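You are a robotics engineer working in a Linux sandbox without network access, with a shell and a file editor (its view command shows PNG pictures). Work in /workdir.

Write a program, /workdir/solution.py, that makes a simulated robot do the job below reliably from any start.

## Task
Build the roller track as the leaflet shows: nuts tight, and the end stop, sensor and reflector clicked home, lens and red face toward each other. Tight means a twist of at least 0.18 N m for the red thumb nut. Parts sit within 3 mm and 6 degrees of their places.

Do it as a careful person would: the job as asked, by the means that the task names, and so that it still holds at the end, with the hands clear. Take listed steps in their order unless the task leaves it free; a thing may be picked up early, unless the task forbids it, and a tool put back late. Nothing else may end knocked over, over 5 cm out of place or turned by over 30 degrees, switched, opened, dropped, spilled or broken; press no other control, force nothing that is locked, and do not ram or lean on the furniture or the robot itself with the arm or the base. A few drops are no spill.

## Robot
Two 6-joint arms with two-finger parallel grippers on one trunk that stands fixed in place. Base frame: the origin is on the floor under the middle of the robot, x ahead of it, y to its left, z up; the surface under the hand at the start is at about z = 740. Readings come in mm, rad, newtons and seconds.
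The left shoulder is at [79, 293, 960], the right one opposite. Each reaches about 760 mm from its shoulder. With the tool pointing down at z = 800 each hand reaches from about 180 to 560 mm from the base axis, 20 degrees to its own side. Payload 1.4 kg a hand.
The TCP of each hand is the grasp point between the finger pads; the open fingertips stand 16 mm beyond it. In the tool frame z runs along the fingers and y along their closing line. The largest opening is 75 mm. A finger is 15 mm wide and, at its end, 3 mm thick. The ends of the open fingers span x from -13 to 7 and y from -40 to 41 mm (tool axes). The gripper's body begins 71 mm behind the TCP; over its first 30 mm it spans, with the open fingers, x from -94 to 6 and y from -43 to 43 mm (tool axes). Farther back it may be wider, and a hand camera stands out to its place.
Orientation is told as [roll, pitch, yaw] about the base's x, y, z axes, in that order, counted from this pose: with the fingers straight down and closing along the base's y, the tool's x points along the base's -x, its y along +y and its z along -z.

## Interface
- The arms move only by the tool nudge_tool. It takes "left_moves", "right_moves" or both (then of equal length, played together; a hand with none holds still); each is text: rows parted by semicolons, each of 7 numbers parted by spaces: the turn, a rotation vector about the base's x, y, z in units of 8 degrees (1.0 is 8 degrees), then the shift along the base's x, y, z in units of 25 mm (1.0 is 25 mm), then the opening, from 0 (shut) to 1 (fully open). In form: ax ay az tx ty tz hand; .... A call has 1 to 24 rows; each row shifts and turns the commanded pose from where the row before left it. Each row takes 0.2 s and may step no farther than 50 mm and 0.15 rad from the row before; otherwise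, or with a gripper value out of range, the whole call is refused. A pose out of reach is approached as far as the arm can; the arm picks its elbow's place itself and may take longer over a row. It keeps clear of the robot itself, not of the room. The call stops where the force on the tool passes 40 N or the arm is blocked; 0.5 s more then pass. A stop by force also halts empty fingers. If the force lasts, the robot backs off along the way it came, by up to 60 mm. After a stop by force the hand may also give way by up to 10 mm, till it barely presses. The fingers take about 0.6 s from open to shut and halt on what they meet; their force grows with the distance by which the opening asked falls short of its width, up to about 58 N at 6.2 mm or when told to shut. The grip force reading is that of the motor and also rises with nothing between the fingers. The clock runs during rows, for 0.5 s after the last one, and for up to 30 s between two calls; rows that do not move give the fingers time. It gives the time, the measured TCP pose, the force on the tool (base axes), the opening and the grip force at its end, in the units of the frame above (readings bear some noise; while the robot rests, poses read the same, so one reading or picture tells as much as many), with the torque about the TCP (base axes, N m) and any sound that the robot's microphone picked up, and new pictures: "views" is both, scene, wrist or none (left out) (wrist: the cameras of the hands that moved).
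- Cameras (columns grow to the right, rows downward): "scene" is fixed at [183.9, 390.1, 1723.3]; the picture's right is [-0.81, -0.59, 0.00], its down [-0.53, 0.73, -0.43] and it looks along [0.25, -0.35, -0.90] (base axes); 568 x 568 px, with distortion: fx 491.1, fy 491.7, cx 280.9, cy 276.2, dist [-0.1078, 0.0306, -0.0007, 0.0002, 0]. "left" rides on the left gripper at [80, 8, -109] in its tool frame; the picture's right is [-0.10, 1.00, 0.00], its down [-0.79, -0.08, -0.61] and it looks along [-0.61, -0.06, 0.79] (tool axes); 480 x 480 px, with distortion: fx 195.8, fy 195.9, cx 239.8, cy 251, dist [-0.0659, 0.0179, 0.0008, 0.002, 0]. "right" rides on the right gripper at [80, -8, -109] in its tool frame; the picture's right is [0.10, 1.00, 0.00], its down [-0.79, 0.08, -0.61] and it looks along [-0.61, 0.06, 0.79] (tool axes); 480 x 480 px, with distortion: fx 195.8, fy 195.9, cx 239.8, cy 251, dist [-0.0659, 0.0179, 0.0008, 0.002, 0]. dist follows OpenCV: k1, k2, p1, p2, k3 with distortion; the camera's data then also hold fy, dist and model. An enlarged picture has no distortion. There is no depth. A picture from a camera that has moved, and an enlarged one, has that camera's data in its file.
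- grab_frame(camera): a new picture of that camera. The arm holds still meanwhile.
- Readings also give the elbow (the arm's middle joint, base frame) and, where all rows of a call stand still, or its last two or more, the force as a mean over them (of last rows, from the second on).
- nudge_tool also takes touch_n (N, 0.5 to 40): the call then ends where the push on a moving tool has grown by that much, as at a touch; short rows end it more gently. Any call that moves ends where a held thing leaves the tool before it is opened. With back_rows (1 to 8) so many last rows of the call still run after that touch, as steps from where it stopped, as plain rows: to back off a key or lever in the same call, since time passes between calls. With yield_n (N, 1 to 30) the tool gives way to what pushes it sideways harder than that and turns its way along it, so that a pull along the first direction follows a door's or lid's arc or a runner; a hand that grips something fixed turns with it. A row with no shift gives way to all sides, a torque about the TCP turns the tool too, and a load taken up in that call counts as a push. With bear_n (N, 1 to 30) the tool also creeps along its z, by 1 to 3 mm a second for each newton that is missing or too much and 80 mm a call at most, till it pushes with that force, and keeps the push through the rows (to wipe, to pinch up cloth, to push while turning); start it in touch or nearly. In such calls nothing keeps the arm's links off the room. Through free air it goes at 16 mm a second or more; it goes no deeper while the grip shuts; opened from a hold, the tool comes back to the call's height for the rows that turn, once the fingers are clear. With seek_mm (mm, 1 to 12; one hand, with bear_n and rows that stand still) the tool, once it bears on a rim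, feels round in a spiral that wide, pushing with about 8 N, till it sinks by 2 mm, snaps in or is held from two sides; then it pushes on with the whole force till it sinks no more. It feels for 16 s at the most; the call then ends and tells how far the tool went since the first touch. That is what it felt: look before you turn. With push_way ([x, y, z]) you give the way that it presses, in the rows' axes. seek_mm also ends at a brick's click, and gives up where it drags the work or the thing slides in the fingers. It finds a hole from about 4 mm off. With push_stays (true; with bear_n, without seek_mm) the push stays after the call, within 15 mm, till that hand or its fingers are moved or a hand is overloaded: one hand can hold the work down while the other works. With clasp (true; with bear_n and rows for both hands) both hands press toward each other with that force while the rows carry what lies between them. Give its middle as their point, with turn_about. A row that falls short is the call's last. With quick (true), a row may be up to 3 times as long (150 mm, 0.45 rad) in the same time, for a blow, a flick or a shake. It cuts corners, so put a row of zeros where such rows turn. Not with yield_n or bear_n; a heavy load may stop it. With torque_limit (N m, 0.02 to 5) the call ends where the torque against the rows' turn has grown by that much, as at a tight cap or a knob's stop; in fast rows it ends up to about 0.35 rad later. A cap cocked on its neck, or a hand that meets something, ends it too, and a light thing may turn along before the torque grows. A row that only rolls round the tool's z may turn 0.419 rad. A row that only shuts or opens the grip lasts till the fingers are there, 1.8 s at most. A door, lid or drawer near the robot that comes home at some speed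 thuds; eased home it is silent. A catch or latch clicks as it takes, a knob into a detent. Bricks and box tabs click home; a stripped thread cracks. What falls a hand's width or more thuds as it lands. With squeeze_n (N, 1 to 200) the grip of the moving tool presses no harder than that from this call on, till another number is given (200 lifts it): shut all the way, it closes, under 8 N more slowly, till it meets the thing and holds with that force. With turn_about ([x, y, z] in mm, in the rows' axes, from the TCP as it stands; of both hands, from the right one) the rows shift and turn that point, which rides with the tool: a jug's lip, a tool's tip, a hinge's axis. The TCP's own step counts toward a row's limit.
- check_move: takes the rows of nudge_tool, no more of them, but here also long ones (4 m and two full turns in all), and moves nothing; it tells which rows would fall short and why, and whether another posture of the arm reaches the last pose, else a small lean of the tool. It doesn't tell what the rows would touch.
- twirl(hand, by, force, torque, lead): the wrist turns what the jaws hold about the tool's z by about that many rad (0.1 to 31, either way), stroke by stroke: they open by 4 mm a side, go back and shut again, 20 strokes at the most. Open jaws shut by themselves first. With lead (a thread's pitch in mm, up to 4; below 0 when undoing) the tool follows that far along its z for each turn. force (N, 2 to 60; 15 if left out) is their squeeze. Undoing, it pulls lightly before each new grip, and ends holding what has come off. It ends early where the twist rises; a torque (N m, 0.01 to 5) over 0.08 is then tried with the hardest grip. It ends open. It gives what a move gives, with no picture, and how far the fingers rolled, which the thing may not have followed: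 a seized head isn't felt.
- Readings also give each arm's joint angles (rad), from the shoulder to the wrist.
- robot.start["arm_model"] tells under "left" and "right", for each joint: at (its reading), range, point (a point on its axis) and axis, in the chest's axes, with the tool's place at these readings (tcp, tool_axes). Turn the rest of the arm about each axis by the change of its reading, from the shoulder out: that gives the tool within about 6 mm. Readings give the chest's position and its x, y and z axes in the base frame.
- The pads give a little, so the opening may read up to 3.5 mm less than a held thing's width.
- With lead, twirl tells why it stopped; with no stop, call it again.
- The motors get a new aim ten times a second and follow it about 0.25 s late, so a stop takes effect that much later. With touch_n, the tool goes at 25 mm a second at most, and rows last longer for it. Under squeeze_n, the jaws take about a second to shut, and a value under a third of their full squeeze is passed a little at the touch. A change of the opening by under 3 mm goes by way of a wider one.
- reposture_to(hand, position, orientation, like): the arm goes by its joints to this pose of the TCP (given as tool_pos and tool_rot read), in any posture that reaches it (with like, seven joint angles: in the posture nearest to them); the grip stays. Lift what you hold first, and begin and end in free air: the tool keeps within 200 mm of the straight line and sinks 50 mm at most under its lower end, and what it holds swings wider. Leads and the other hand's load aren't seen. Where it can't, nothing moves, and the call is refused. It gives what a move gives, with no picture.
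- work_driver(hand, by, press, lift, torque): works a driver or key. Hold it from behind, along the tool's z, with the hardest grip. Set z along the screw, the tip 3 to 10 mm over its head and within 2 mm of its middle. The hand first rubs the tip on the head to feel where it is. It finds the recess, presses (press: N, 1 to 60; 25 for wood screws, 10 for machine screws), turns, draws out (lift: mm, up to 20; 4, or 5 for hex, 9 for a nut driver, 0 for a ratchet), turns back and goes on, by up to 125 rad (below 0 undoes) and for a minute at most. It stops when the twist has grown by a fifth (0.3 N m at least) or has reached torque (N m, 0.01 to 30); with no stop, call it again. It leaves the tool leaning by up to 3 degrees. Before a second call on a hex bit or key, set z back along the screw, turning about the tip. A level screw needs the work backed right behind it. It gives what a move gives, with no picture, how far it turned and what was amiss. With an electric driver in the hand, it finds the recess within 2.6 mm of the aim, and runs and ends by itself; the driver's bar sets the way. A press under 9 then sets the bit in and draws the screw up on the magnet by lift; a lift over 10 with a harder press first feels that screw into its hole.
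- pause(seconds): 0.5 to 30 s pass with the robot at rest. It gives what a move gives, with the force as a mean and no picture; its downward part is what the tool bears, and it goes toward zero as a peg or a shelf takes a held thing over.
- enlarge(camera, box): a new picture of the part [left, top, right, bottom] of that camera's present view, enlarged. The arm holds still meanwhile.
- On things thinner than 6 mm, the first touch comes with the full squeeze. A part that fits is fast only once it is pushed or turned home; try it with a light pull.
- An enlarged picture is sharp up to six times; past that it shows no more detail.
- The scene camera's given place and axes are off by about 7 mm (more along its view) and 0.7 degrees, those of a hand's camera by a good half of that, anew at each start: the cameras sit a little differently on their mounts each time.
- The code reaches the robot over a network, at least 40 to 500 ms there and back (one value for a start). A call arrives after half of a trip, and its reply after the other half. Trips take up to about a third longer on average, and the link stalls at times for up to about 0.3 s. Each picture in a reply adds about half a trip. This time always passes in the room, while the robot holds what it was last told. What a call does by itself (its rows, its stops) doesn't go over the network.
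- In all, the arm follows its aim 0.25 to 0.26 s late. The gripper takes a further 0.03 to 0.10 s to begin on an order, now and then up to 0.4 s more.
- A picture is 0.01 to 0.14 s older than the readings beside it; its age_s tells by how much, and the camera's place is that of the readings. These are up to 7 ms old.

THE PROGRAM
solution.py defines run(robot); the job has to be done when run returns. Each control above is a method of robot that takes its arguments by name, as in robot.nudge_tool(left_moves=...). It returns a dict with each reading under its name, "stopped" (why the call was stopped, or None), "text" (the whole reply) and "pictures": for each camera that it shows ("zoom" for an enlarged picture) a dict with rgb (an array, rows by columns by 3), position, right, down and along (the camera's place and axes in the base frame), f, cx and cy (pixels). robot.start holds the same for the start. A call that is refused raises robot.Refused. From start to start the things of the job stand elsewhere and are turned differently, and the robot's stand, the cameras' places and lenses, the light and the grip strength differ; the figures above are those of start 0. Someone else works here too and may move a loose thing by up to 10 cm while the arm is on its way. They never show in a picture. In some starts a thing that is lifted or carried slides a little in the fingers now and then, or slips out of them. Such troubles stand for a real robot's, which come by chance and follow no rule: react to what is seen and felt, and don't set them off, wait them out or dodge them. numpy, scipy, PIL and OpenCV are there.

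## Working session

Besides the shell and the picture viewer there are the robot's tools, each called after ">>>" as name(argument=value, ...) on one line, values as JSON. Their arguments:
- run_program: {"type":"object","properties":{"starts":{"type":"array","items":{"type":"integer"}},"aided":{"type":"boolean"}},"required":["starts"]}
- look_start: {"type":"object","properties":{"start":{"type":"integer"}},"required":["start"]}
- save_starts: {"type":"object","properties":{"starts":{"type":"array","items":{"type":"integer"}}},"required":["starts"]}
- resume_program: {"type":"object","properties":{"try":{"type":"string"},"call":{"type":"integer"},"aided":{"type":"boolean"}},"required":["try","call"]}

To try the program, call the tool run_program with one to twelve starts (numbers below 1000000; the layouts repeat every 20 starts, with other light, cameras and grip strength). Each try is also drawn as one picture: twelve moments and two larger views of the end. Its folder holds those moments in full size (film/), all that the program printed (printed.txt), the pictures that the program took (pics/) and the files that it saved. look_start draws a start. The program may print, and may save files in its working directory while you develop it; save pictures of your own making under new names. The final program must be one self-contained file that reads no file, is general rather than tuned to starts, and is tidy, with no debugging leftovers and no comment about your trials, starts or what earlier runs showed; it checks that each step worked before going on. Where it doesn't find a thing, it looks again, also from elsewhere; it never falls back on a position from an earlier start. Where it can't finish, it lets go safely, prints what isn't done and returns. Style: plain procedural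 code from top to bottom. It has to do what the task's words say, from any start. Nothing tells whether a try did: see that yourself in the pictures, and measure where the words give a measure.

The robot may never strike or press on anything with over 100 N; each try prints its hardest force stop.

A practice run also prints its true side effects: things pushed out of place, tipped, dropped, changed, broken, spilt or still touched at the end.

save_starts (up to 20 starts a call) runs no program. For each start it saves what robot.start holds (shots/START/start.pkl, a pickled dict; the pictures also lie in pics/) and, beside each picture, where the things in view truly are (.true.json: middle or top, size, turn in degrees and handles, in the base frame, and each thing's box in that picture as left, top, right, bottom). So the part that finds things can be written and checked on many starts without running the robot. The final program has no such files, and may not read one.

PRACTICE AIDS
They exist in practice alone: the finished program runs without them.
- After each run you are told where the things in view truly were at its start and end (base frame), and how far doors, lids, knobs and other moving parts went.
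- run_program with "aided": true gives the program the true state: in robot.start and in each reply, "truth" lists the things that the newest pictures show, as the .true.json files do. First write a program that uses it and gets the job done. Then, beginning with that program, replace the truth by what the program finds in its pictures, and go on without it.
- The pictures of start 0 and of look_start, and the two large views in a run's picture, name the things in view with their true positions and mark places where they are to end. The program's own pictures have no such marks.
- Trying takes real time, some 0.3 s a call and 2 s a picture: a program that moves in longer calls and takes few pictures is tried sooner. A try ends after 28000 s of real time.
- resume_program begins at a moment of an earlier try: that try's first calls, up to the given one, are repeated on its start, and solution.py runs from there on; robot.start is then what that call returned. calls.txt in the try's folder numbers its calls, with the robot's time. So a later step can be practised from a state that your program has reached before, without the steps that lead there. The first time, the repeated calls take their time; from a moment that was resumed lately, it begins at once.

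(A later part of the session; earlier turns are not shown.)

```bash
cd /workdir && cat runs/013_start0/log.txt | cut -c1-200 | tail -n +251 | grep -v '  fit' | head -150; echo ------; grep -v '  fit' runs/013_start12/log.txt | cut -c1-200 | tail -40
```

```text
 164  210.6 line rail 1 -1 [[0.23, 0.37, 57.82], [0.22, -0.51, 56.97]]
 165  213.2   arrive r free move [-0.  0. 23.] off [ 0.22 -0.33 -2.18] dq [-2  6 -2  0 -3 -1] F [ 1.1  0.1 -4. ]
 167  213.2 held rail 1 [-29.29  -0.77  24.35] [-179.8   -0.8    0.2]
 167  213.2 line rail 1 80.0 [[0.18, -0.15, 76.37], [0.18, -0.41, 76.75]]
 168  215.8   arrive r free move [-0.  0. -9.] off [-0.5   0.56  1.04] dq [ 2 -1 -2  4  0  0] F [ 1.7 -0.2  0.5]
 170  215.8 held rail 1 [-29.28  -0.73  24.33] [-179.8   -0.8    0.2]
 170  215.8 line rail 1 68.0 [[0.07, -1.21, 68.81], [0.07, -0.96, 69.12]]
 171  218.6   arrive r free move [ 1.  0. -8.] off [-1.26 -1.14 -2.14] dq [-1  7 -3  7  0 -4] F [-1.1  0.6 -0.7]
 173  218.6 held rail 1 [-29.27  -0.74  24.35] [-179.8   -0.8    0.2]
 173  218.6 line rail 1 61.0 [[0.65, -2.84, 57.79], [0.65, -1.51, 59.26]]
 174  221.0   arrive r free move [2. 0. 2.] off [ 0.23  0.41 -1.22] dq [ 1  3  1 -4  2  4] F [ 4.9  3.3 -1.3]
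 176  221.0 held rail 1 [-29.25  -0.71  24.32] [-179.8   -0.8    0.3]
 176  221.0 line rail 1 61.0 [[-0.03, -0.14, 59.03], [-0.03, -0.86, 59.49]]
 177  223.6   arrive r free move [ 0. -0.  2.] off [0.52 0.36 2.13] dq [ 0 -5  0  0  0  4] F [ 0.7  0.9 -2.8]
 179  223.6 held rail 1 [-29.25  -0.71  24.32] [-179.8   -0.8    0.3]
 179  223.6 line rail 1 61.0 [[-0.47, 1.07, 63.64], [-0.47, 0.3, 62.98]]
 180  226.2   arrive r free move [-1. -0. -2.] off [1.17 0.09 2.07] dq [-2 -5  0 -1 -4 -6] F [-2.3 -1.8 -0.1]
 182  226.2 held rail 1 [-29.28  -0.68  24.28] [-179.8   -0.8    0.3]
 182  226.2 line rail 1 61.0 [[0.19, 0.2, 64.21], [0.19, 1.09, 62.83]]
 183  228.6   arrive r free move [-1.  0. -2.] off [1.1  0.11 1.89] dq [-1 -4 -1 -1  1 -1] F [-2.  -1.7 -0.5]
 185  228.6 held rail 1 [-29.29  -0.68  24.28] [-179.9   -0.8    0.3]
 185  228.6 line rail 1 61.0 [[0.02, 1.61, 63.36], [0.02, 1.29, 62.68]]
 186  231.1   arrive r free move [-2.  0. -2.] off [-1.83 -0.67 -2.08] dq [ 0  1  7 -1 -2  1] F [3.5 1.6 0.1]
 188  231.1 held rail 1 [-29.28  -0.66  24.27] [-179.9   -0.8    0.3]
 188  231.1 line rail 1 61.0 [[1.65, -2.48, 57.97], [1.65, -2.85, 58.83]]
 189  234.0   arrive r push move [ 2.  2. -8.] off [-1.24 -0.88  5.48] dq [-1 -9 -7 20 -2  0] F [-0.9 -1.1  4.7]
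 191  234.0 held rail 1 [-29.35  -0.66  24.36] [-179.8   -0.9    0.3]
 191  234.0 line rail 1 -1 [[0.44, -0.91, 57.71], [0.44, -1.14, 57.19]]
 192  236.6   arrive r free move [ 1.  0. 23.] off [-1.66 -0.77 -2.29] dq [-1  5  1  4 -2  0] F [ 4.7  1.6 -2.8]
 194  236.6 held rail 1 [-29.3   -0.68  24.35] [-179.8   -0.8    0.3]
 194  236.6 line rail 1 80.0 [[0.3, -1.32, 78.25], [0.3, -1.49, 78.87]]
 195  239.2   arrive r free move [  1.   0. -11.] off [1.85 1.76 2.44] dq [ 1 -2 -8  1 -1 -1] F [-0.4 -0.3  1.4]
 197  239.2 held rail 1 [-29.27  -0.61  24.24] [-179.9   -0.8    0.3]
 197  239.2 line rail 1 68.0 [[-0.57, 0.26, 68.67], [-0.57, 0.86, 68.36]]
 198  242.0   arrive r free move [-1. -1. -7.] off [-0.52 -0.25 -2.35] dq [ 1  3  5 -6  2  3] F [0.3 0.  0.7]
 200  242.0 held rail 1 [-29.28  -0.6   24.24] [-179.9   -0.8    0.3]
 200  242.0 line rail 1 61.0 [[0.48, -0.7, 57.82], [0.48, -1.47, 58.65]]
 201  244.6   arrive r free move [1. 0. 3.] off [ 0.17 -0.54 -0.09] dq [-1  0  0  0  2  2] F [-0.8 -0.7 -4.6]
 203  244.6 held rail 1 [-29.28  -0.61  24.23] [-179.9   -0.8    0.3]
 203  244.6 line rail 1 61.0 [[-0.3, 0.08, 60.65], [-0.3, 0.18, 60.75]]
 204  247.7   arrive r push move [ -0.  -0. -10.] off [2.27 0.69 5.57] dq [ -1  -7 -11   9   1  -1] F [0.8 0.6 5.5]
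 206  247.7 held rail 1 [-29.35  -0.59  24.28] [-179.9   -0.9    0.3]
 206  247.7 line rail 1 -1 [[-0.05, 2.39, 57.92], [-0.05, 2.37, 57.02]]
 207  250.3   arrive r free move [-2.  0. 23.] off [ 0.55 -0.61  0.15] dq [-2 -3  4 -4  0 -1] F [-0.8 -1.4 -3.2]
 209  250.3 held rail 1 [-29.33  -0.61  24.23] [-179.9   -0.8    0.3]
 209  250.3 line rail 1 80.0 [[0.44, 0.42, 78.85], [0.44, 0.06, 78.9]]
 210  253.0   arrive r free move [ -1.   0. -11.] off [0.51 0.96 2.67] dq [ 1 -6 -1  1 -1  1] F [-1.5 -1.2  0.3]
 212  253.0 held rail 1 [-29.33  -0.57  24.19] [-179.9   -0.8    0.3]
 212  253.0 line rail 1 68.0 [[-0.25, -0.1, 71.08], [-0.25, -0.21, 70.5]]
 213  255.7   arrive r free move [ -0.  -0. -10.] off [-1.16  0.35 -1.6 ] dq [ 2  2  3 -2 -1  0] F [0.  0.3 0.9]
 215  255.7 held rail 1 [-29.3   -0.56  24.17] [-179.9   -0.8    0.3]
 215  255.7 line rail 1 61.0 [[0.3, -1.56, 58.81], [0.29, -1.09, 59.34]]
 216  258.2   arrive r free move [1. 0. 2.] off [-0.34 -1.22 -1.16] dq [-2  2  2  0  1 -1] F [-0.2  0.  -3.4]
 218  258.2 held rail 1 [-29.3   -0.57  24.14] [-179.9   -0.8    0.3]
 218  258.2 line rail 1 61.0 [[0.28, -1.02, 59.55], [0.28, -0.48, 59.82]]
 219  260.6   arrive r free move [0. 0. 1.] off [1.89 0.79 2.54] dq [-1 -3 -6  1  0 -3] F [-0.5 -1.  -3.5]
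 221  260.6 held rail 1 [-29.29  -0.57  24.12] [-179.9   -0.8    0.3]
 221  260.6 line rail 1 61.0 [[-0.86, 1.25, 63.97], [-0.86, 1.68, 62.95]]
 222  263.0   arrive r free move [-2. -1. -2.] off [1.56 1.03 0.79] dq [-1 -1 -2 -4 -2  1] F [-0.3  0.7 -0.1]
 224  263.0 held rail 1 [-29.3   -0.57  24.12] [-179.9   -0.8    0.3]
 224  263.0 line rail 1 61.0 [[-1.29, 1.26, 62.85], [-1.29, 1.08, 61.43]]
 225  265.5   arrive r free move [-1. -1. -1.] off [-1.04 -0.14 -2.41] dq [1 6 0 1 0 1] F [0.3 0.5 0.3]
 227  265.5 held rail 1 [-29.31  -0.58  24.08] [-179.9   -0.8    0.3]
 227  265.5 line rail 1 61.0 [[0.82, -0.73, 57.89], [0.81, -1.02, 58.72]]
 228  267.9   arrive r free move [1. 1. 3.] off [-0.47 -0.54 -0.55] dq [ 0  5 -5  7  1  0] F [-1.7 -2.3 -4.4]
 230  267.9 held rail 1 [-29.31  -0.57  24.06] [-179.9   -0.9    0.3]
 230  267.9 line rail 1 61.0 [[0.43, -0.32, 59.87], [0.43, -0.54, 60.65]]
 231  271.0   arrive r push move [ 0.  0. -9.] off [1.45 2.06 5.86] dq [  3  -4 -18  16   0   1] F [1.3 0.9 5.7]
 233  271.0 held rail 1 [-29.39  -0.54  24.1 ] [-179.9   -1.     0.3]
 233  271.0 line rail 1 -1 [[-1.16, 0.73, 57.65], [-1.16, 0.89, 57.06]]
 234  274.9   arrive r push move [ -1.  -1. -32.] off [ 0.88  0.57 28.76] dq [  1 -50 -32  70   3   4] F [ 1.   0.8 18.3]
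 236  274.9 held rail 1 [-29.44  -0.52  24.14] [-179.9   -1.     0.3]
 236  274.9 line rail 1 -2 [[-0.95, 1.09, 57.44], [-0.95, 1.11, 56.48]]
 237  279.5   arrive r push move [ -1.  -1. -57.] off [ 1.1   0.56 54.26] dq [   2 -104  -44  126    7    3] F [-4.5 -0.4 25.5]
 239  279.5 held rail 1 [-29.52  -0.51  24.17] [-179.9   -1.2    0.3]
 239  279.5 line rail 1 -2 [[-0.87, 1.16, 58.06], [-0.88, 1.33, 55.96]]
 240  281.9 STOPPED stopped in row 1 (right hand): the force on the tool passed its limit at 40 N (the readings are from after the stop); the commanded pose is now the measured one
 241  283.2   arrive r push move [0. 0. 0.] off [ 0.05  0.04 -0.14] dq [0 1 0 0 0 0] F [1.3 0.3 0.9]
 242  285.7   arrive r free move [ 0.  0. 45.] off [-1.98 -1.18 -3.12] dq [-1  7  1  4 -2  1] F [-0.8 -0.1 -1.9]
 243  285.7 line rail 1 -3 [[-1.36, 0.85, 11.43], [-1.38, -0.62, 8.25]]
 243  285.7 CHECKPOINT rail 1
 244  292.1   arrive r free move [-142. -327.  137.] off [-0.8  -0.38  5.27] dq [ -3 -15  -5   8  -3 -10] F [ 4.7 -1.5  2.3]
 245  297.2   arrive l free move [ 381. -221. -137.] off [-2.28 -1.86 -0.11] dq [ 3  1 -8 18 -1 -1] F [0.4 0.6 1.1]
 248  300.2   arrive l free move [  4.   2. -32.] off [ 0.13 -1.8   0.43] dq [ 3 -1  2 -3  1  3] F [ 1.4 -0.4  2.1]
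 250  300.2 miss rail 2 [0.3, -1.81, 0.19, 0.0, -0.0, -0.0]
 251  302.5   arrive l free move [0. 2. 0.] off [-2.4   0.17 -2.17] dq [ 1  2 -1 10  2 -4] F [-6.3 -0.1  0.7]
 253  302.5 miss rail 2 [3.27, -0.5, -0.08, -0.0, 0.01, 0.01]
 254  304.9   arrive l free move [3. 0. 2.] off [3.86 0.62 3.69] dq [ -1  -1  -5 -10   1  -3] F [ 3.2 -0.5  0.5]
 256  304.9 miss rail 2 [-5.57, 0.89, -0.2, -0.0, -0.02, 0.0]
 257  307.3   arrive l free move [-4. -1. -4.] off [-2.35  1.18 -2.49] dq [-1  0  6  4  1  1] F [ 7.3 -0.6 -0.4]
 259  307.3 miss rail 2 [4.46, 1.21, 0.69, -0.0, 0.01, -0.0]
 260  309.7   arrive l free move [ 3. -1.  3.] off [1.43 0.46 1.21] dq [-1  0 -3 -2 -1  1] F [-5.   0.3 -0.2]
 262  309.7 miss rail 2 [-2.96, 0.75, -0.5, -0.0, -0.01, -0.0]
 263  312.5   arrive l free move [ -2.  -1. -14.] off [-0.34 -0.34  0.91] dq [ 0 -1 -4  7 -4  0] F [-0.9 -0.4  1.2]
 265  312.5 miss rail 2 [0.48, -0.23, -0.78, 0.0, 0.01, -0.0]
 266  315.1 width rail 2 24.8
 267  317.3   arrive l free move [ 0.  0. 25.] off [ -5.7   -0.33 -14.43] dq [ 2 16 15 -6  0  0] F [ 3.3  0.1 -2.6]
 269  317.3 held rail 2 [ 19.91 -15.85  37.64] [-140.1    0.2   90. ]
 271  325.8   arrive l free move [-131.   49.   30.] off [-4.93  1.39 -3.75] dq [-3  0  8 10 -1 -2] F [ 3.  -0.9  0.6]
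 273  325.8 held rail 2 [ 19.85 -15.78  37.7 ] [-140.1    0.2   90. ]
 274  328.9   arrive l free move [  5.  -1. -32.] off [-2.1   0.16 -1.33] dq [ 0  1 -1 11  0 -3] F [ 0.4 -0.5  0.9]
 275  330.3   arrive l push move [ 2. -0. -3.] off [ 0.49 -0.07  1.47] dq [ 0 -3 -1  2  0  0] F [-0.9  0.4  4.3]
 275  330.3 landed rail 2 [0.57, -0.06, 1.49, 0.0, -0.0, -0.0]
 277  337.7   arrive l push move [0. 0. 0.] off [ 0.23 -0.01  0.38] dq [ 0 -1  0  0  0  0] F [-1.4  0.3 -0.7]
 278  340.1   arrive l free move [ 0. -0. 45.] off [ 0.64  0.2  -2.  ] dq [  0  10 -12  11   2   1] F [-0.6  0.1 -3.1]
 282  343.7   arrive l free move [ 0.  0. 70.] off [-0.85 -0.51 -0.16] dq [ 1 -3  5 -2  1  1] F [ 0.2  0.7 -2.9]
 283  343.7 candidate rail 2 0.36 [722.5 387.5] [0.42]
 283  343.7 candidate rail 2 0.39 [747.5 400. ] [0.46]
 283  343.7 candidate rail 2 0.35 [720. 110.] [0.46]
 284  349.4   arrive l free move [-170.   -5.  182.] off [ 0.77 -1.92  4.37] dq [  4 -11  -3  -7  -2   4] F [-4.5 -0.2 -6.3]
 286  353.6   arrive l free move [ 27. -78. -99.] off [ 5.6  -3.73 -3.79] dq [  5   8   4 -31   4  11] F [-0.1  0.7  0.5]
 288  357.0   arrive l free move [ 44. -16. -56.] off [ 0.43 -0.9  -1.06] dq [-1  3 -1 -2 -8  0] F [ 4.  -1.  -0.8]
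 290  361.1   arrive l free move [-100.   11.   11.] off [-0.59  0.39  1.37] dq [ 5  0 -8 13  9 -6] F [ 2.3 -1.  -0.4]
 292  366.2   arrive l free move [131. 110.  29.] off [2.93 0.23 1.17] dq [ -2 -15  18 -30  -1   4] F [-5.9  0.5 -3.5]
 294  371.9   arrive l free move [-23.  90.  19.] off [-0.1   1.8  -1.81] dq [-4  7 -4  3 -2 -8] F [5.  0.7 0.4]
 296  375.2   arrive l free move [-80.  58.  12.] off [-2.01  0.08 -0.61] dq [ 2 -4  7  1  9 -4] F [-1.4 -0.4 -2.2]
 297  375.2 candidate rail 2 0.61 [ 485.  -112.5] [0.67]
 298  380.5   arrive l free move [-78.  10. -30.] off [2.54 0.51 0.44] dq [  3  -3   1 -12   1   8] F [ 3.9  2.6 -0.1]
 299  384.8   arrive r free move [ 182.  316. -138.] off [-2.48  2.46 -3.02] dq [ 5  4  5 -2 -5  7] F [1.3 0.6 2.2]
 302  387.8   arrive r free move [  2.  -1. -30.] off [0.32 0.95 3.7 ] dq [  3  -2 -12  14   3  -1] F [4.8 2.7 3.6]
 304  387.8 miss rail 2 [0.11, -0.52, -3.25, 0.0, 0.0, -0.0]
 305  390.2   arrive r free move [ 0.  1. -3.] off [-0.33 -0.54  2.79] dq [-1 -4 -4 11  0 -1] F [2.7 2.7 5. ]
 307  390.2 miss rail 2 [0.06, -0.62, -3.13, -0.0, 0.0, -0.0]
 308  392.6   arrive r free move [ 0.  1. -3.] off [-0.57  0.    2.53] dq [ 1 -8  4  3  3  4] F [7.9 2.8 6.9]
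 310  392.6 miss rail 2 [-0.05, -0.51, -2.87, 0.0, -0.0, 0.0]
 311  395.1   arrive r free move [ 0.  1. -3.] off [ 0.52 -0.    3.39] dq [ 0 -5 -5  8  1 -2] F [0.3 0.9 5.3]
 313  395.1 miss rail 2 [-0.21, -0.49, -2.75, 0.0, 0.0, -0.0]
 314  397.5   arrive r free move [ 0.  0. -3.] off [-0.18 -0.2   2.21] dq [-1 -4 -1  6 -1 -3] F [0.  0.  7.6]
 316  397.5 miss rail 2 [-0.3, -0.5, -2.42, -0.0, -0.0, -0.0]
 317  400.2   arrive r free move [ -0.   0. -12.] off [ 0.34 -0.73 10.88] dq [ -1 -20  -8  25   2  -2] F [ 4.3  0.9 11.8]
 319  400.2 miss rail 2 [-1.56, -0.42, -11.25, -0.0, -0.0, -0.0]
 320  403.1   arrive r free move [ -1.   0. -11.] off [ 0.49  0.12 10.5 ] dq [  0 -24   0  14   1  -1] F [ 1.5  0.2 13.6]
 322  403.1 miss rail 2 [-1.73, -0.32, -10.87, -0.0, -0.01, 0.0]
 323  405.9   arrive r free move [ -1.   0. -11.] off [ 1.36 -0.15 11.11] dq [ -1 -20  -9  22   1   0] F [-5.8 -2.7 13.4]
 325  405.9 miss rail 2 [-2.07, -0.46, -10.41, -0.0, -0.01, 0.0]
 326  408.5 width rail 2 0.0
 327  410.7   arrive r free move [ 0.  0. 25.] off [ -2.43  -0.74 -17.71] dq [  0  18  40 -52   0   0] F [ 0.  -0.8 -1.7]
 329  410.7 held rail 2 [ 8.07 23.91 54.69] [-172.7   -2.5   91.7]
 330  416.9   arrive r free move [-81.  21.  44.] off [  1.27   1.26 -25.29] dq [  2  56  19 -62   3  10] F [-0.3  0.5  1.4]
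 336  416.9 Traceback (most recent call last):
  File "solution.py", line 1742, in dev_run
    main(robot)
    ~~~~^^^^^^^
  File "solution.py", line 1752, in main
    name = nearest('rail'); fit_bar(name, y, PLATE_TOP); session['fitted'].append(name)
                            ~~~~~~~^^^^^^^^^^^^^^^^^^^^
  File "solution.py", line 1660, in fit_bar
    hand, place = fetch(name, [shift(0, y, z) @ rot_z(turn) for turn in (0, 180)], entry + 8)
                  ~~~~~^^^^^^^^^^^^^^^^^^^^^^^^^^^^^^^^^^^^^^^^^^^^^^^^^^^^^^^^^^^^^^^^^^^^^^
  File "solution.py", line 1628, in fetch
------
 111  183.9 plate [-81.76, 0.2, -0.75, 0.0, -0.0, 0.01]
 112  188.5   arrive l push move [-41.  -0.  -0.] off [ 7.81 -0.9   0.46] dq [ -1   3  -6 -23  16   0] F [10.2 -1.5  0. ]
 112  188.5   arrive r push move [-40.  -0.  -1.] off [4.83 2.08 0.5 ] dq [  5   0   0 -21  12   4] F [9.2 0.6 0.7]
 114  188.5 plate [-49.2, -0.09, -0.9, 0.0, -0.01, 0.02]
 115  193.0   arrive l push move [-42.  -1.  -1.] off [ 2.85 -1.01  1.27] dq [ 1 -2 -2 -6  7  7] F [ 9.9 -1.9  0.4]
 115  193.0   arrive r push move [-39.  -1.  -1.] off [2.21 1.38 1.22] dq [ 0  1 -8  1 -1  0] F [9.9 1.  0.3]
 117  193.0 plate [-12.37, -0.31, -1.02, 0.0, -0.01, 0.01]
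 118  196.5   arrive l push move [-13.  -1.  -1.] off [ 0.13 -0.38  1.38] dq [-1 -2 -4  6 -4 -2] F [12.1 -3.9 -0.2]
 118  196.5   arrive r push move [-12.  -1.  -2.] off [-0.19  0.13  1.36] dq [-1 -4 -2  6 -3  0] F [9.1 2.5 0.3]
 120  196.5 plate [-0.1, 0.14, -1.1, 0.0, -0.01, 0.0]
 121  199.6   arrive l push move [0. 0. 0.] off [ 2.81 -0.21  0.29] dq [  0  -2   4 -15   9   2] F [-2.   1.7 -0.2]
 121  199.6   arrive r push move [0. 0. 0.] off [2.89 0.09 0.65] dq [ 0  0 -2 -7  8  2] F [ 1.4  1.  -0.4]
 123  202.5   arrive l push move [0. 0. 0.] off [0.28 0.37 0.1 ] dq [0 0 0 1 2 0] F [-2.6  2.7  0.2]
 123  202.5   arrive r push move [0. 0. 0.] off [ 0.07 -0.13  0.  ] dq [0 0 0 0 1 0] F [1.  0.2 0.2]
 124  205.3   arrive l free move [ 0. -0. 70.] off [ 0.83 -0.74 -1.04] dq [ 0  4 -1 -5 -2 -3] F [-0.3  0.8 -2.8]
 124  205.3   arrive r free move [ 0.  0. 70.] off [-1.98  0.17 -1.82] dq [ 2 -3 11 -8 -2  0] F [ 1.1 -0.3 -2.3]
 126  205.3 CHECKPOINT plate
 126  205.3 Traceback (most recent call last):
  File "solution.py", line 1742, in dev_run
    main(robot)
    ~~~~^^^^^^^
  File "solution.py", line 1752, in main
    name = nearest('rail'); fit_bar(name, y, PLATE_TOP); session['fitted'].append(name)
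                            ~~~~~~~^^^^^^^^^^^^^^^^^^^^
  File "solution.py", line 1660, in fit_bar
    hand, place = fetch(name, [shift(0, y, z) @ rot_z(turn) for turn in (0, 180)], entry + 8)
                  ~~~~~^^^^^^^^^^^^^^^^^^^^^^^^^^^^^^^^^^^^^^^^^^^^^^^^^^^^^^^^^^^^^^^^^^^^^^
  File "solution.py", line 1628, in fetch
    park(name, endings)
    ~~~~^^^^^^^^^^^^^^^
  File "solution.py", line 1595, in park
    plan = beginnings and best_spot(name, beginnings, endings, keep_out)
                          ~~~~~~~~~^^^^^^^^^^^^^^^^^^^^^^^^^^^^^^^^^^^^^
  File "solution.py", line 1398, in best_spot
    totals = firsts.min(0) + seconds.min(0) + np.linalg.norm(poses[:, :3, 3] - where(name)[:3, 3], axis=1) / 400
                             ~~~~~~~~~~~^^^
    return umr_minimum(a, axis, None, out, keepdims, initial, where)
ValueError: zero-size array to reduction operation minimum which has no identity
```

View /workdir/runs/013_start0/film.png

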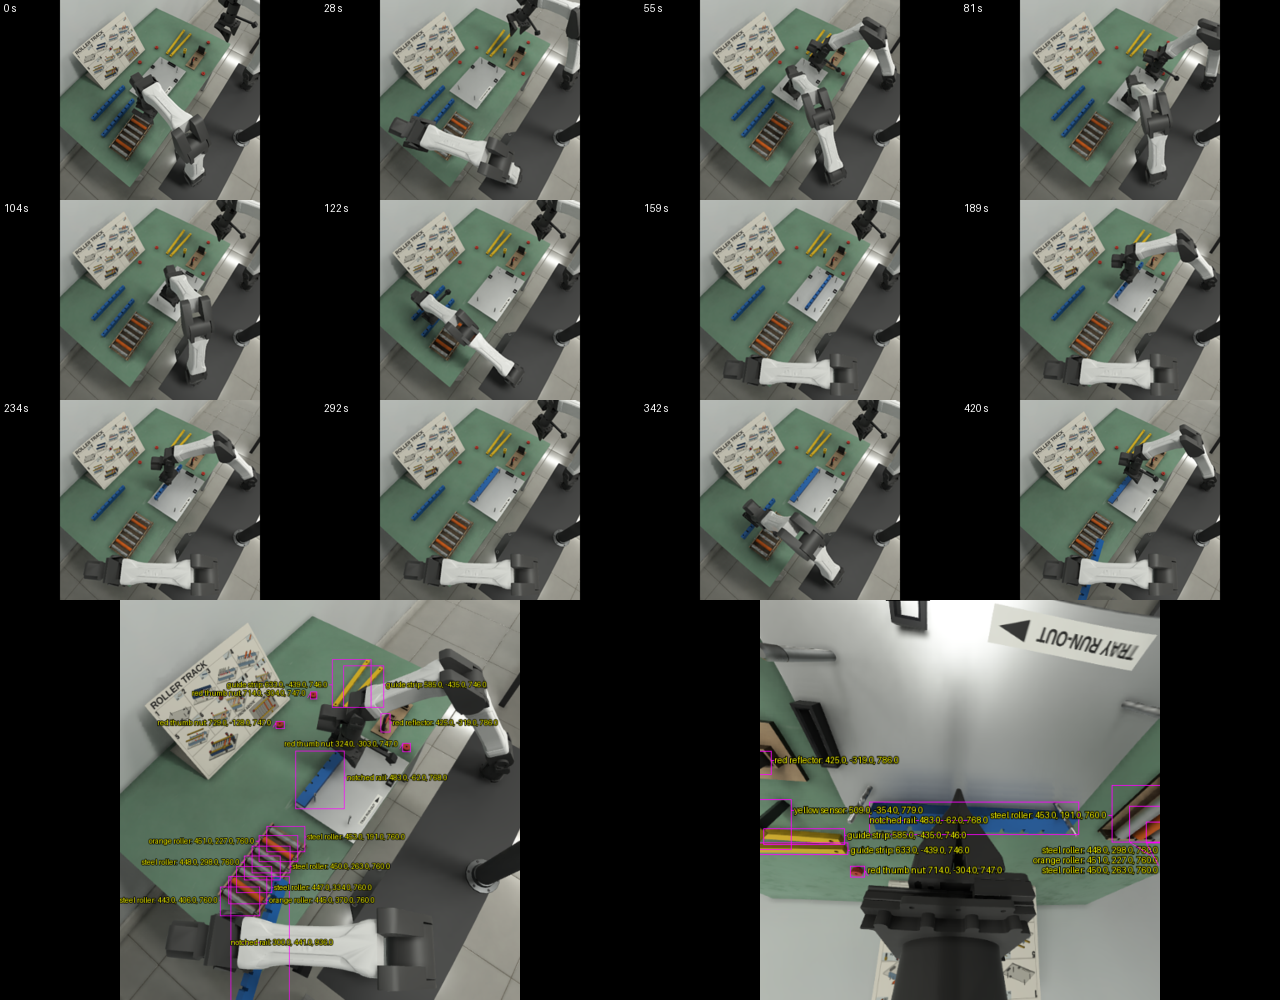

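```bash
cd /workdir && ls runs/013_start0 runs/013_start0/pics | head -30; cat runs/013_start0/printed.txt | tail -20; cat dev/mont.py; python dev/mont.py tmp/m.png 3 560 runs/013_start0/ov/0098.jpg runs/013_start0/ov/0099.jpg runs/013_start0/ov/0100.jpg runs/013_start0/ov/0101.jpg runs/013_start0/ov/0103.jpg runs/013_start0/ov/0105.jpg
```

```text
runs/013_start0:
arrive.pkl
calls.txt
ck
film
film.png
log.txt
ov
pics
printed.txt
solution.py

runs/013_start0/pics:
000_left.json
000_left.png
000_right.json
000_right.png
000_scene.json
000_scene.png
002_left.json
002_left.png
003_right.json
003_right.png
006_left.json
006_left.png
007_right.json
007_right.png
009_left.json
009_left.png
010_right.json
^^^^^^^^^^^^^^^^
  File "solution.py", line 1660, in fit_bar
    hand, place = fetch(name, [shift(0, y, z) @ rot_z(turn) for turn in (0, 180)], entry + 8)
                  ~~~~~^^^^^^^^^^^^^^^^^^^^^^^^^^^^^^^^^^^^^^^^^^^^^^^^^^^^^^^^^^^^^^^^^^^^^^
  File "solution.py", line 1628, in fetch
    park(name, endings)
    ~~~~^^^^^^^^^^^^^^^
  File "solution.py", line 1600, in park
    set_down(hand, spot)
    ~~~~~~~~^^^^^^^^^^^^
  File "solution.py", line 1527, in set_down
    look_at_held(hand, ['plate'])
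    ~~~~~~~~~~~~^^^^^^^^^^^^^^^^^
  File "solution.py", line 1506, in look_at_held
    raise Trouble(f'the {name} is not in the fingers')
<run_path>.Trouble: the rail 2 is not in the fingers

real 680 s
import sys
from PIL import Image, ImageDraw
out,cols,size=sys.argv[1],int(sys.argv[2]),int(sys.argv[3]); fs=sys.argv[4:]
rows=(len(fs)+cols-1)//cols
im=Image.new('RGB',(cols*size,rows*size))
for i,f in enumerate(fs):
    a=Image.open(f).convert('RGB'); s=size/max(a.size); a=a.resize((int(a.size[0]*s),int(a.size[1]*s)),Image.LANCZOS)
    ImageDraw.Draw(a).text((3,3),'/'.join(f.split('/')[-3::2])[-34:],fill=(255,255,0))
    im.paste(a,((i%cols)*size,(i//cols)*size))
im.save(out)
```

View /workdir/tmp/m.png

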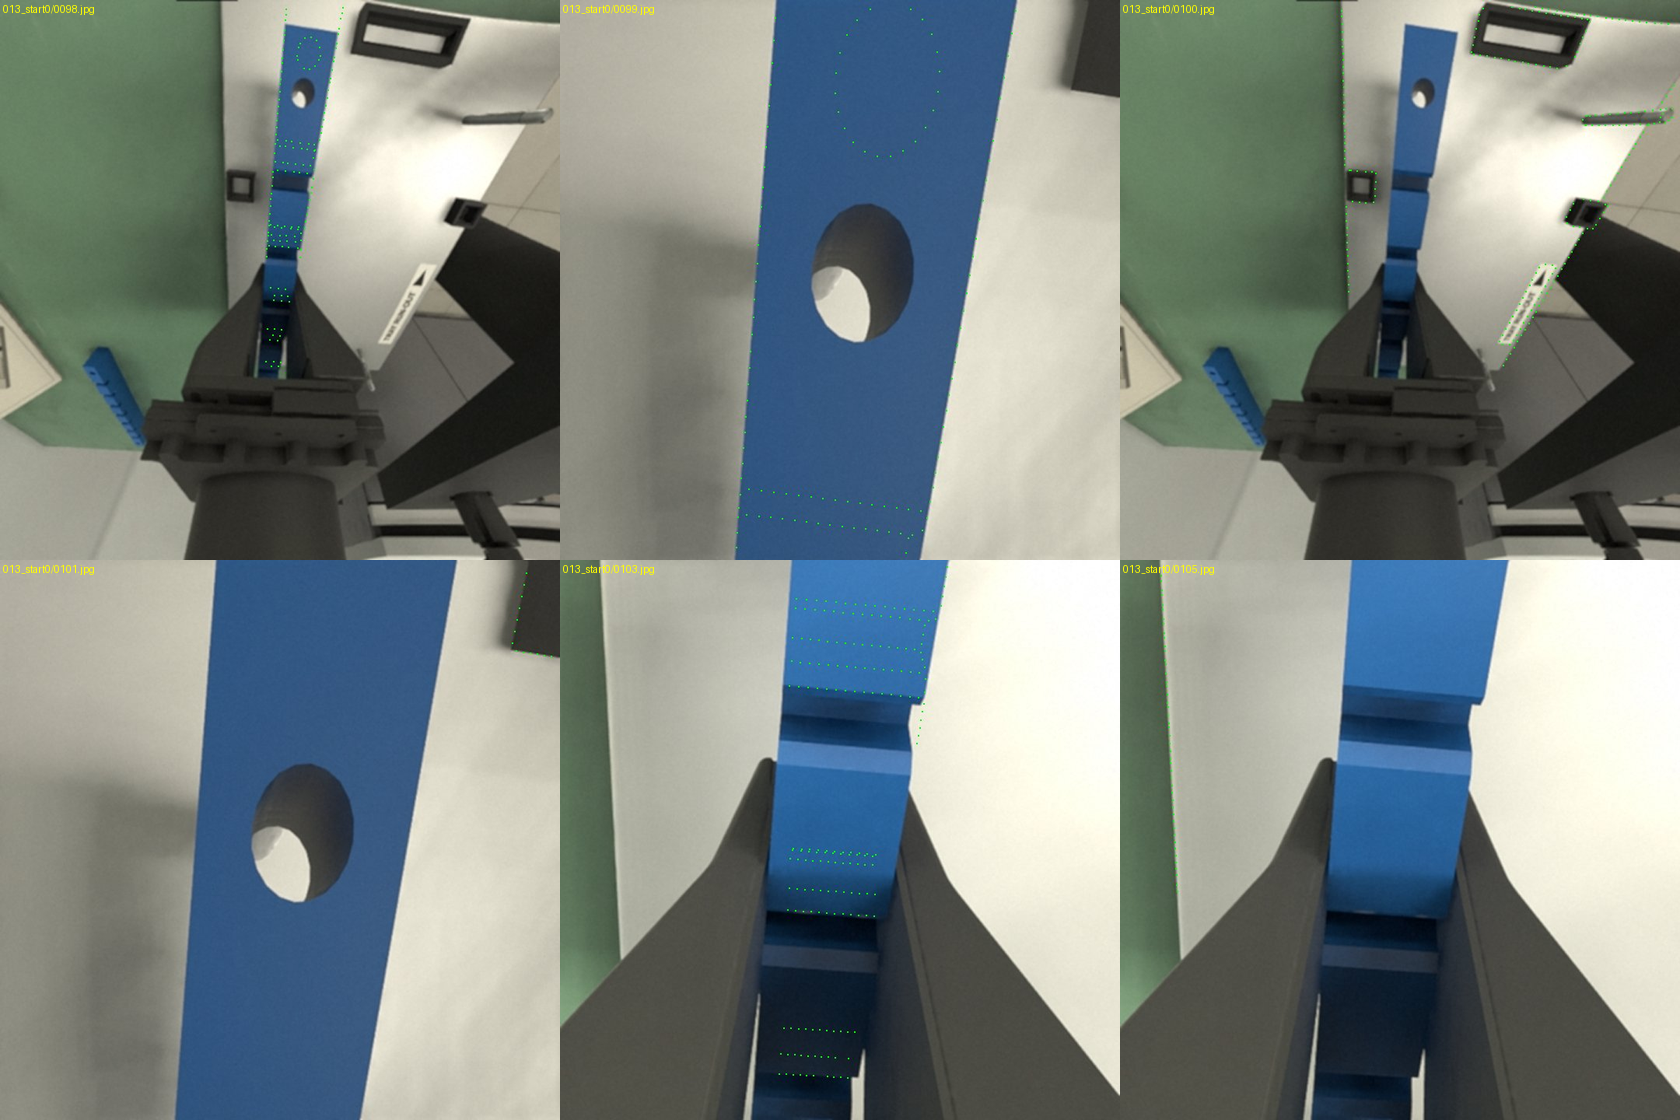

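```bash
cd /workdir && python dev/mont.py tmp/m.png 3 600 runs/013_start0/ov/00{50,52,53,54,55,56}.jpg
```

```text
(no output)
```

View /workdir/tmp/m.png

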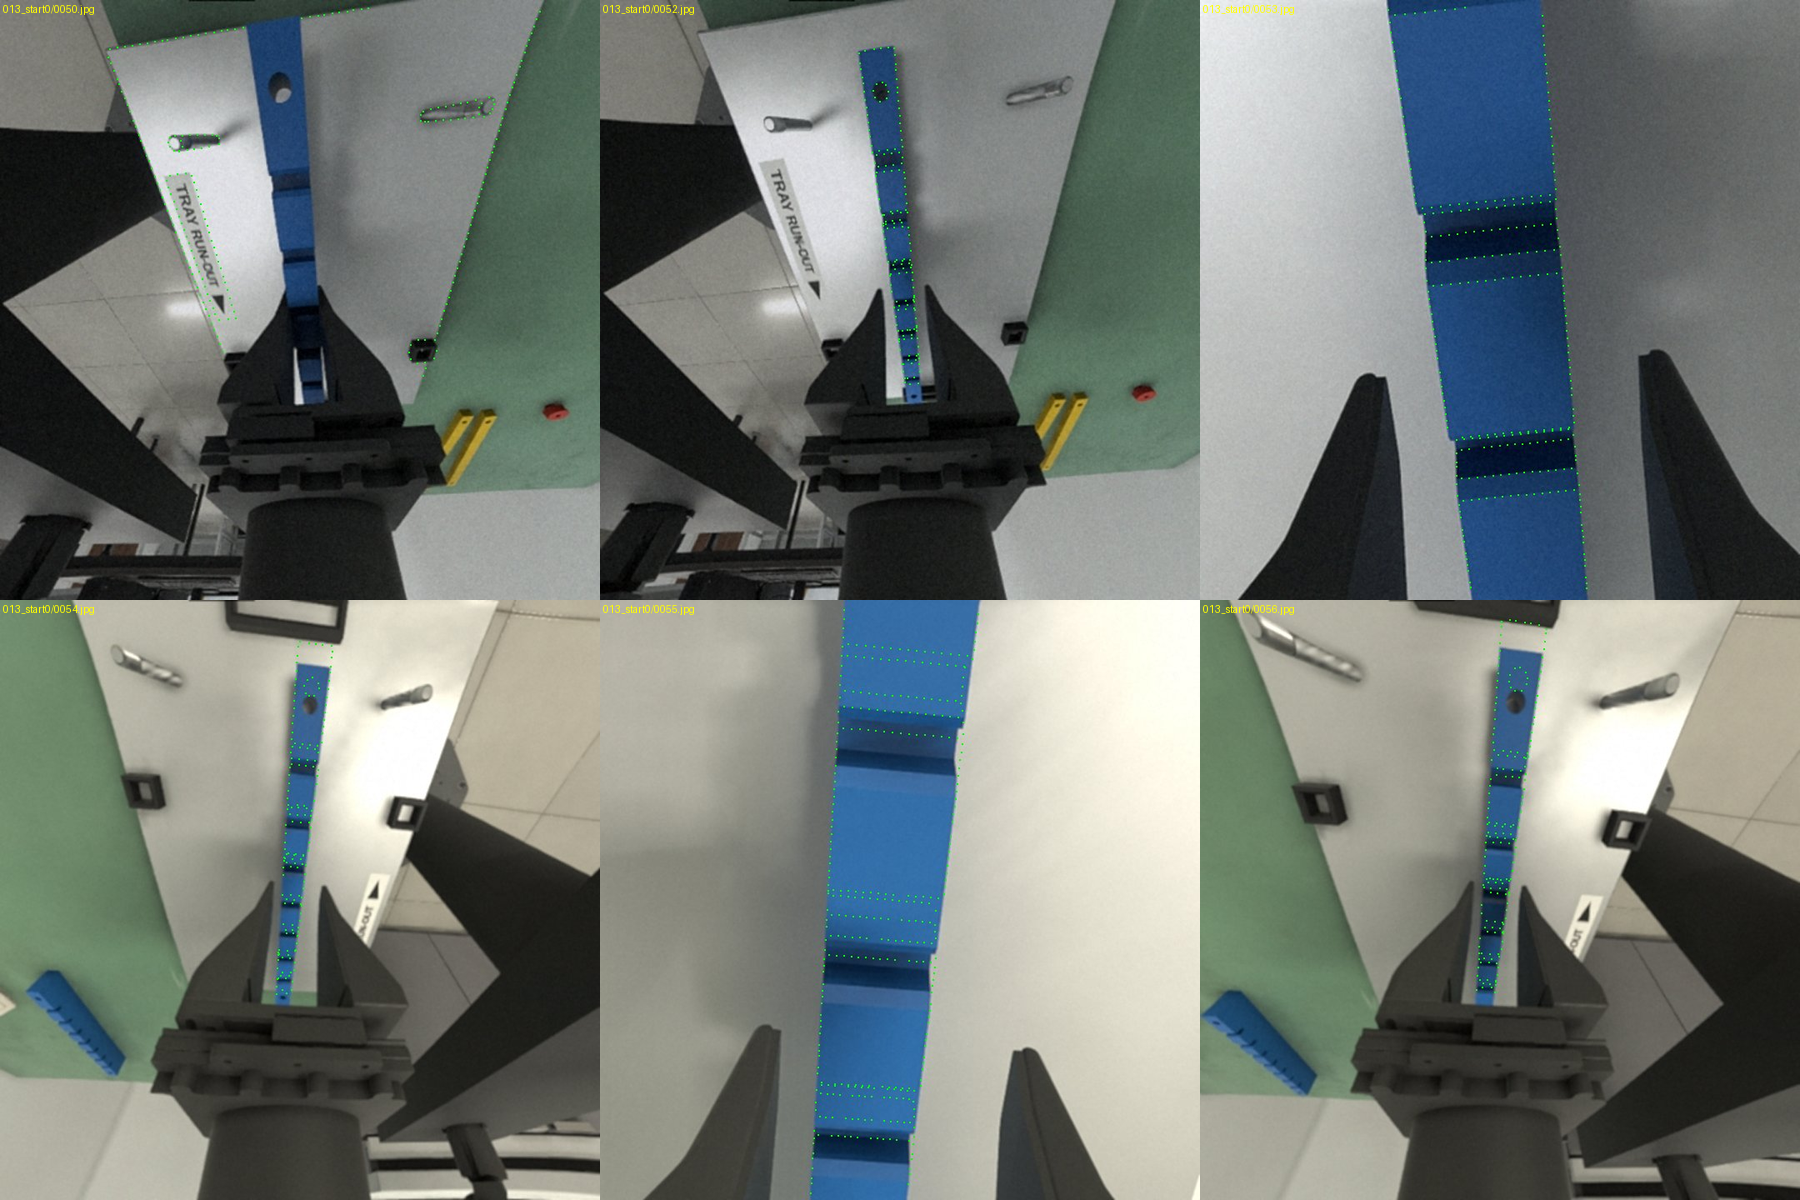

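```bash
cd /workdir && cat dev/rp.py dev/vl.py dev/t23.py dev/t28.py; cat runs/013_start0/pics/114_right.json; ls runs/013_start0/pics | sed -n 100,130p; sed -n 108,116p runs/013_start0/calls.txt | cut -c1-200; ls runs/013_start0/ck
```

```text
# replay of the survey recordings
exec(open('/workdir/dev/vl.py').read())
import json,time
def recdir(n): return glob.glob(f'/workdir/runs/01[012]_start{n}')[0]
class Replay:
        s.start,s.rec=pickle.load(open(path+'/rec.pkl','rb')); s.i=0
    def __getattr__(s,k):
        def f(**kw):
            kk,_,r=s.rec[s.i]; s.i+=1; assert kk==k,(kk,k); return r
        return f
def truth(n):
    out={}
    for f in glob.glob(f'/workdir/shots/{n}/pics/*.true.json'):
        for t in json.load(open(f))['things']: out[(t['name'],)+tuple(t['centre'])]=t
    return list(out.values())
def replay_survey(n):
    r=Replay(recdir(n)); begin(r); views=[]
    for k in range(7):
        take_readings(r.nudge_tool())
        for hand in HANDS:
            views.append(snap(hand))
            if len(views)<=4: measure_fingers(views[-1])
    return views
import glob,pickle,sys,os
_src=''.join(open(f).read() for f in sorted(glob.glob('/workdir/src/[a-z]_*.py')))
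exec(compile(_src,'src','exec'))
np.set_printoptions(precision=2,suppress=True,linewidth=200)
def told(p):
    T=np.eye(4); T[:3,:3]=Rotation.from_matrix(np.c_[p['right'],p['down'],p['along']]).as_matrix(); T[:3,3]=p['position']; return T
def readpose(r,h):
    T=np.eye(4); T[:3,:3]=Rotation.from_euler('xyz',r[h+'_tool_rot']).as_matrix()@TOOL_DOWN[:3,:3]; T[:3,3]=r[h+'_tool_pos']; return T
def readq(r,h): return joints_for(h,readpose(r,h),np.array(r[h+'_joint angles'])[[0,1,3,4,5,6]])[0]
def overlay(view,bodies,others=[],scale=2,img=None,allpts=False):
    im=cv2.resize(view['rgb'].astype(np.uint8)[...,::-1],None,fx=scale,fy=scale,interpolation=cv2.INTER_CUBIC) if img is None else img
    for i,(m,T) in enumerate(bodies):
        if allpts:
            px=project(view,apply(T,m['points'])); col=[(255,0,255)]*len(px)
        else:
            pts,tan,ac,b,a=edge_samples(view,m,T,[x for j,x in enumerate(bodies) if j!=i]+others)
            if not len(pts): continue
            px,ac,J=edge_rows(view,T,pts,tan); f,w=find_edges(view,px,ac,b,a,2)
            col=[(0,255,0) if (ww>0.3 and abs(ff)<.6) else (0,255,255) if ww>0.3 and abs(ff)<1.2 else (255,0,255) if aa!=bb else (255,200,100) for ff,ww,aa,bb in zip(f,w,a,b)]
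        for p,c in zip(px,col):
            x,y=np.round((p+.5)*scale-.5).astype(int)
            if 0<=x<im.shape[1] and 0<=y<im.shape[0]: im[y:y+2,x:x+2]=c
    return im
def tile(ims,cols,path):
    h,w=ims[0].shape[:2]; ims=[cv2.resize(i,(w,h)) for i in ims]; ims+= [np.zeros_like(ims[0])]*(-len(ims)%cols)
    cv2.imwrite(path,np.vstack([np.hstack(ims[i:i+cols]) for i in range(0,len(ims),cols)]))
exec(open('/workdir/dev/rp.py').read())
NAMES={'rail':'notched rail','strip':'guide strip','nut':'red thumb nut','steel':'steel roller','orange':'orange roller','stop':'end stop'}
def follow(*a,**k): take_readings(session['robot'].nudge_tool())
for n in map(int,sys.argv[1:]):
    t=time.time(); begin(Replay(recdir(n))); find_everything(); A=[];B=[];N=[]
    for name in things():
        k=kind_of(name)
        if k in NAMES:
            c=np.array([x['centre'][:2] for x in truth(n) if x['name']==NAMES[k]]); p=where(name)[:2,3]
            j=np.linalg.norm(c-p,axis=1).argmin(); A.append(p);B.append(c[j]);N.append(name)
    A=np.array(A);B=np.array(B); a=A-A.mean(0);b=B-B.mean(0)
    ang=np.arctan2((a[:,0]*b[:,1]-a[:,1]*b[:,0]).sum(),(a*b).sum()); R=rot_z(np.degrees(ang))[:2,:2]
    res=np.linalg.norm(a@R.T-b,axis=1)
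    c=frames['table']['model']['solids'][0]['corners'][1::2,:2]
    print(n,'res %.1f max %.1f'%(res.mean(),res.max()),N[res.argmax()],'tz %.1f'%where('table')[2,3],'holder %.0f'%yaw_of(where('holder')),'sensor z %.1f'%frames['sensor']['pose'][2,3],'table',np.round(c[np.argsort(c[:,0])[:2]]).ravel(),'%.0fs'%(time.time()-t))
    pickle.dump((frames,arms,{k:v for k,v in session.items() if k!='robot'}),open(f'/workdir/tmp/state{n}.pkl','wb'))
# offline dry run of the planner on the surveyed layouts
exec(open('/workdir/dev/rp.py').read())
def load(n):
    f,a,s=pickle.load(open(f'/workdir/tmp/state{n}.pkl','rb')); frames.clear(); frames.update(f); arms.update(a); session.update(s)
def setpose(name,T): frames[name].update(parent='table',pose=inverse(where('table'))@T)
def desc(hand,grip,T):
    G=T@grip['pose']; return f"{hand[0]} tilt{np.degrees(np.arccos(-G[2,2])):.0f} w{grip['width']:.0f} s{strain(hand,G):.1f}"
def dry(name,targets,lift):
    t=time.time(); endings=holds(name,targets,lift,True,30)
    if not endings: print('   ',name,'NO ENDING'); return
    msg=''
    for k in range(2):
        plan=direct_plan(name,endings)
        if plan:
            T=[e for e in endings if e[1]==plan[0] and e[2] is plan[1]][0][3]
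            msg+=desc(*plan,where(name))+' -> '+desc(*plan,T); setpose(name,T); break
        begs=holds(name,[where(name)],20,False,8)
        if not begs: msg+='DRAG r=%.0f'%min(np.hypot(where(name)[0,3]-60,where(name)[1,3]-s) for s in both(300)); setpose(name,targets[0]); break
        sp=best_spot(name,begs,endings)
        if not sp: msg+='NO SPOT'; setpose(name,targets[0]); break
        msg+=desc(sp[0],sp[1],where(name))+' park %s %.0f; '%(np.round(sp[2][:3,3]),yaw_of(sp[2])); setpose(name,sp[2])
    if 'park' in msg or msg[0] in 'DN' or V: print('   ',name,msg,'%.1fs'%(time.time()-t))
V=False
if __name__=='__main__':
  for n in map(int,sys.argv[1:]):
    load(n); P=where('plate')
    for dx in range(0,260,5):
        Q=shift(-dx,0,0)@P; studs=apply(Q,[(x,y,0) for x in both(STUD_X) for y in both(STUD_Y)])
        if max(min(np.hypot(p[0]-60,p[1]-s) for s in both(300)) for p in studs)<475: break
    sweep=new_model(); add_box(sweep,both(170),(-108-dx,108),(0,100),GREY)
    blk={k:round(v) for k,v in room(sweep,P,['plate']).items() if v<15}
    print(n,'plate to',np.round(Q[:2,3]),'dx',dx,blk)
    for name in blk:
        if name in LOOSE:
            t=time.time(); begs=holds(name,[where(name)],20,False,8)
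            ends=[(0,h,g,None) for h in HANDS for g in GRIPS[kind_of(name)] if g['final']]
            sp=best_spot(name,begs,ends,[(sweep,P)]) if begs else None
            print('    clear',name,sp and (desc(sp[0],sp[1],where(name)),np.round(sp[2][:3,3])),'%.1fs'%(time.time()-t))
            if sp: setpose(name,sp[2])
    setpose('plate',Q)
    near=lambda names:sorted(names,key=lambda k:min(np.hypot(where(k)[0,3]-60,where(k)[1,3]-s) for s in both(300)))
    for name,y in zip(near(things('rail')),(62,-62)): dry(name,[Q@shift(0,y,12)@rot_z(a) for a in (0,180)],65)
    for name,k in zip(things('steel')+things('orange'),(0,1,2,3,5,4,6)): dry(name,[Q@shift(NOTCHES[k],0,39.5)@rot_z(a) for a in (90,-90)],30)
    for name,y in zip(near(things('strip')),(62,-62)): dry(name,[Q@shift(0,y,46)@rot_z(a) for a in (0,180)],30)
    for name,(x,y) in zip(near(things('nut')),[(x,y) for x in both(125) for y in (62,-62)]): dry(name,[Q@shift(x,y,58)@rot_z(a) for a in range(0,360,15)],20)
    dry('stop',[Q@shift(SLOT_X,0,12)@rot_z(a) for a in (90,-90)],25)
    dry('sensor',[Q@shift(64,-94,12)@rot_z(90)],25); dry('reflector',[Q@shift(64,94,12)@rot_z(-90)],25)
091_left.png
093_zoom.json
093_zoom.png
095_left.json
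095_left.png
096_zoom.json
096_zoom.png
098_left.json
098_left.png
099_zoom.json
099_zoom.png
102_left.json
102_left.png
103_zoom.json
103_zoom.png
105_left.json
105_left.png
106_zoom.json
106_zoom.png
109_left.json
109_left.png
110_zoom.json
110_zoom.png
112_left.json
112_left.png
113_zoom.json
113_zoom.png
117_left.json
117_left.png
118_zoom.json
118_zoom.png
108 150.7 s nudge_tool
109 151.1 s grab_frame
110 151.6 s enlarge
111 157.6 s nudge_tool
112 159.0 s nudge_tool
113 164.2 s nudge_tool
114 164.6 s grab_frame
115 165.1 s enlarge
116 167.2 s nudge_tool
137.pkl
21.pkl
243.pkl
73.pklcat: runs/013_start0/pics/114_right.json: No such file or directory
```

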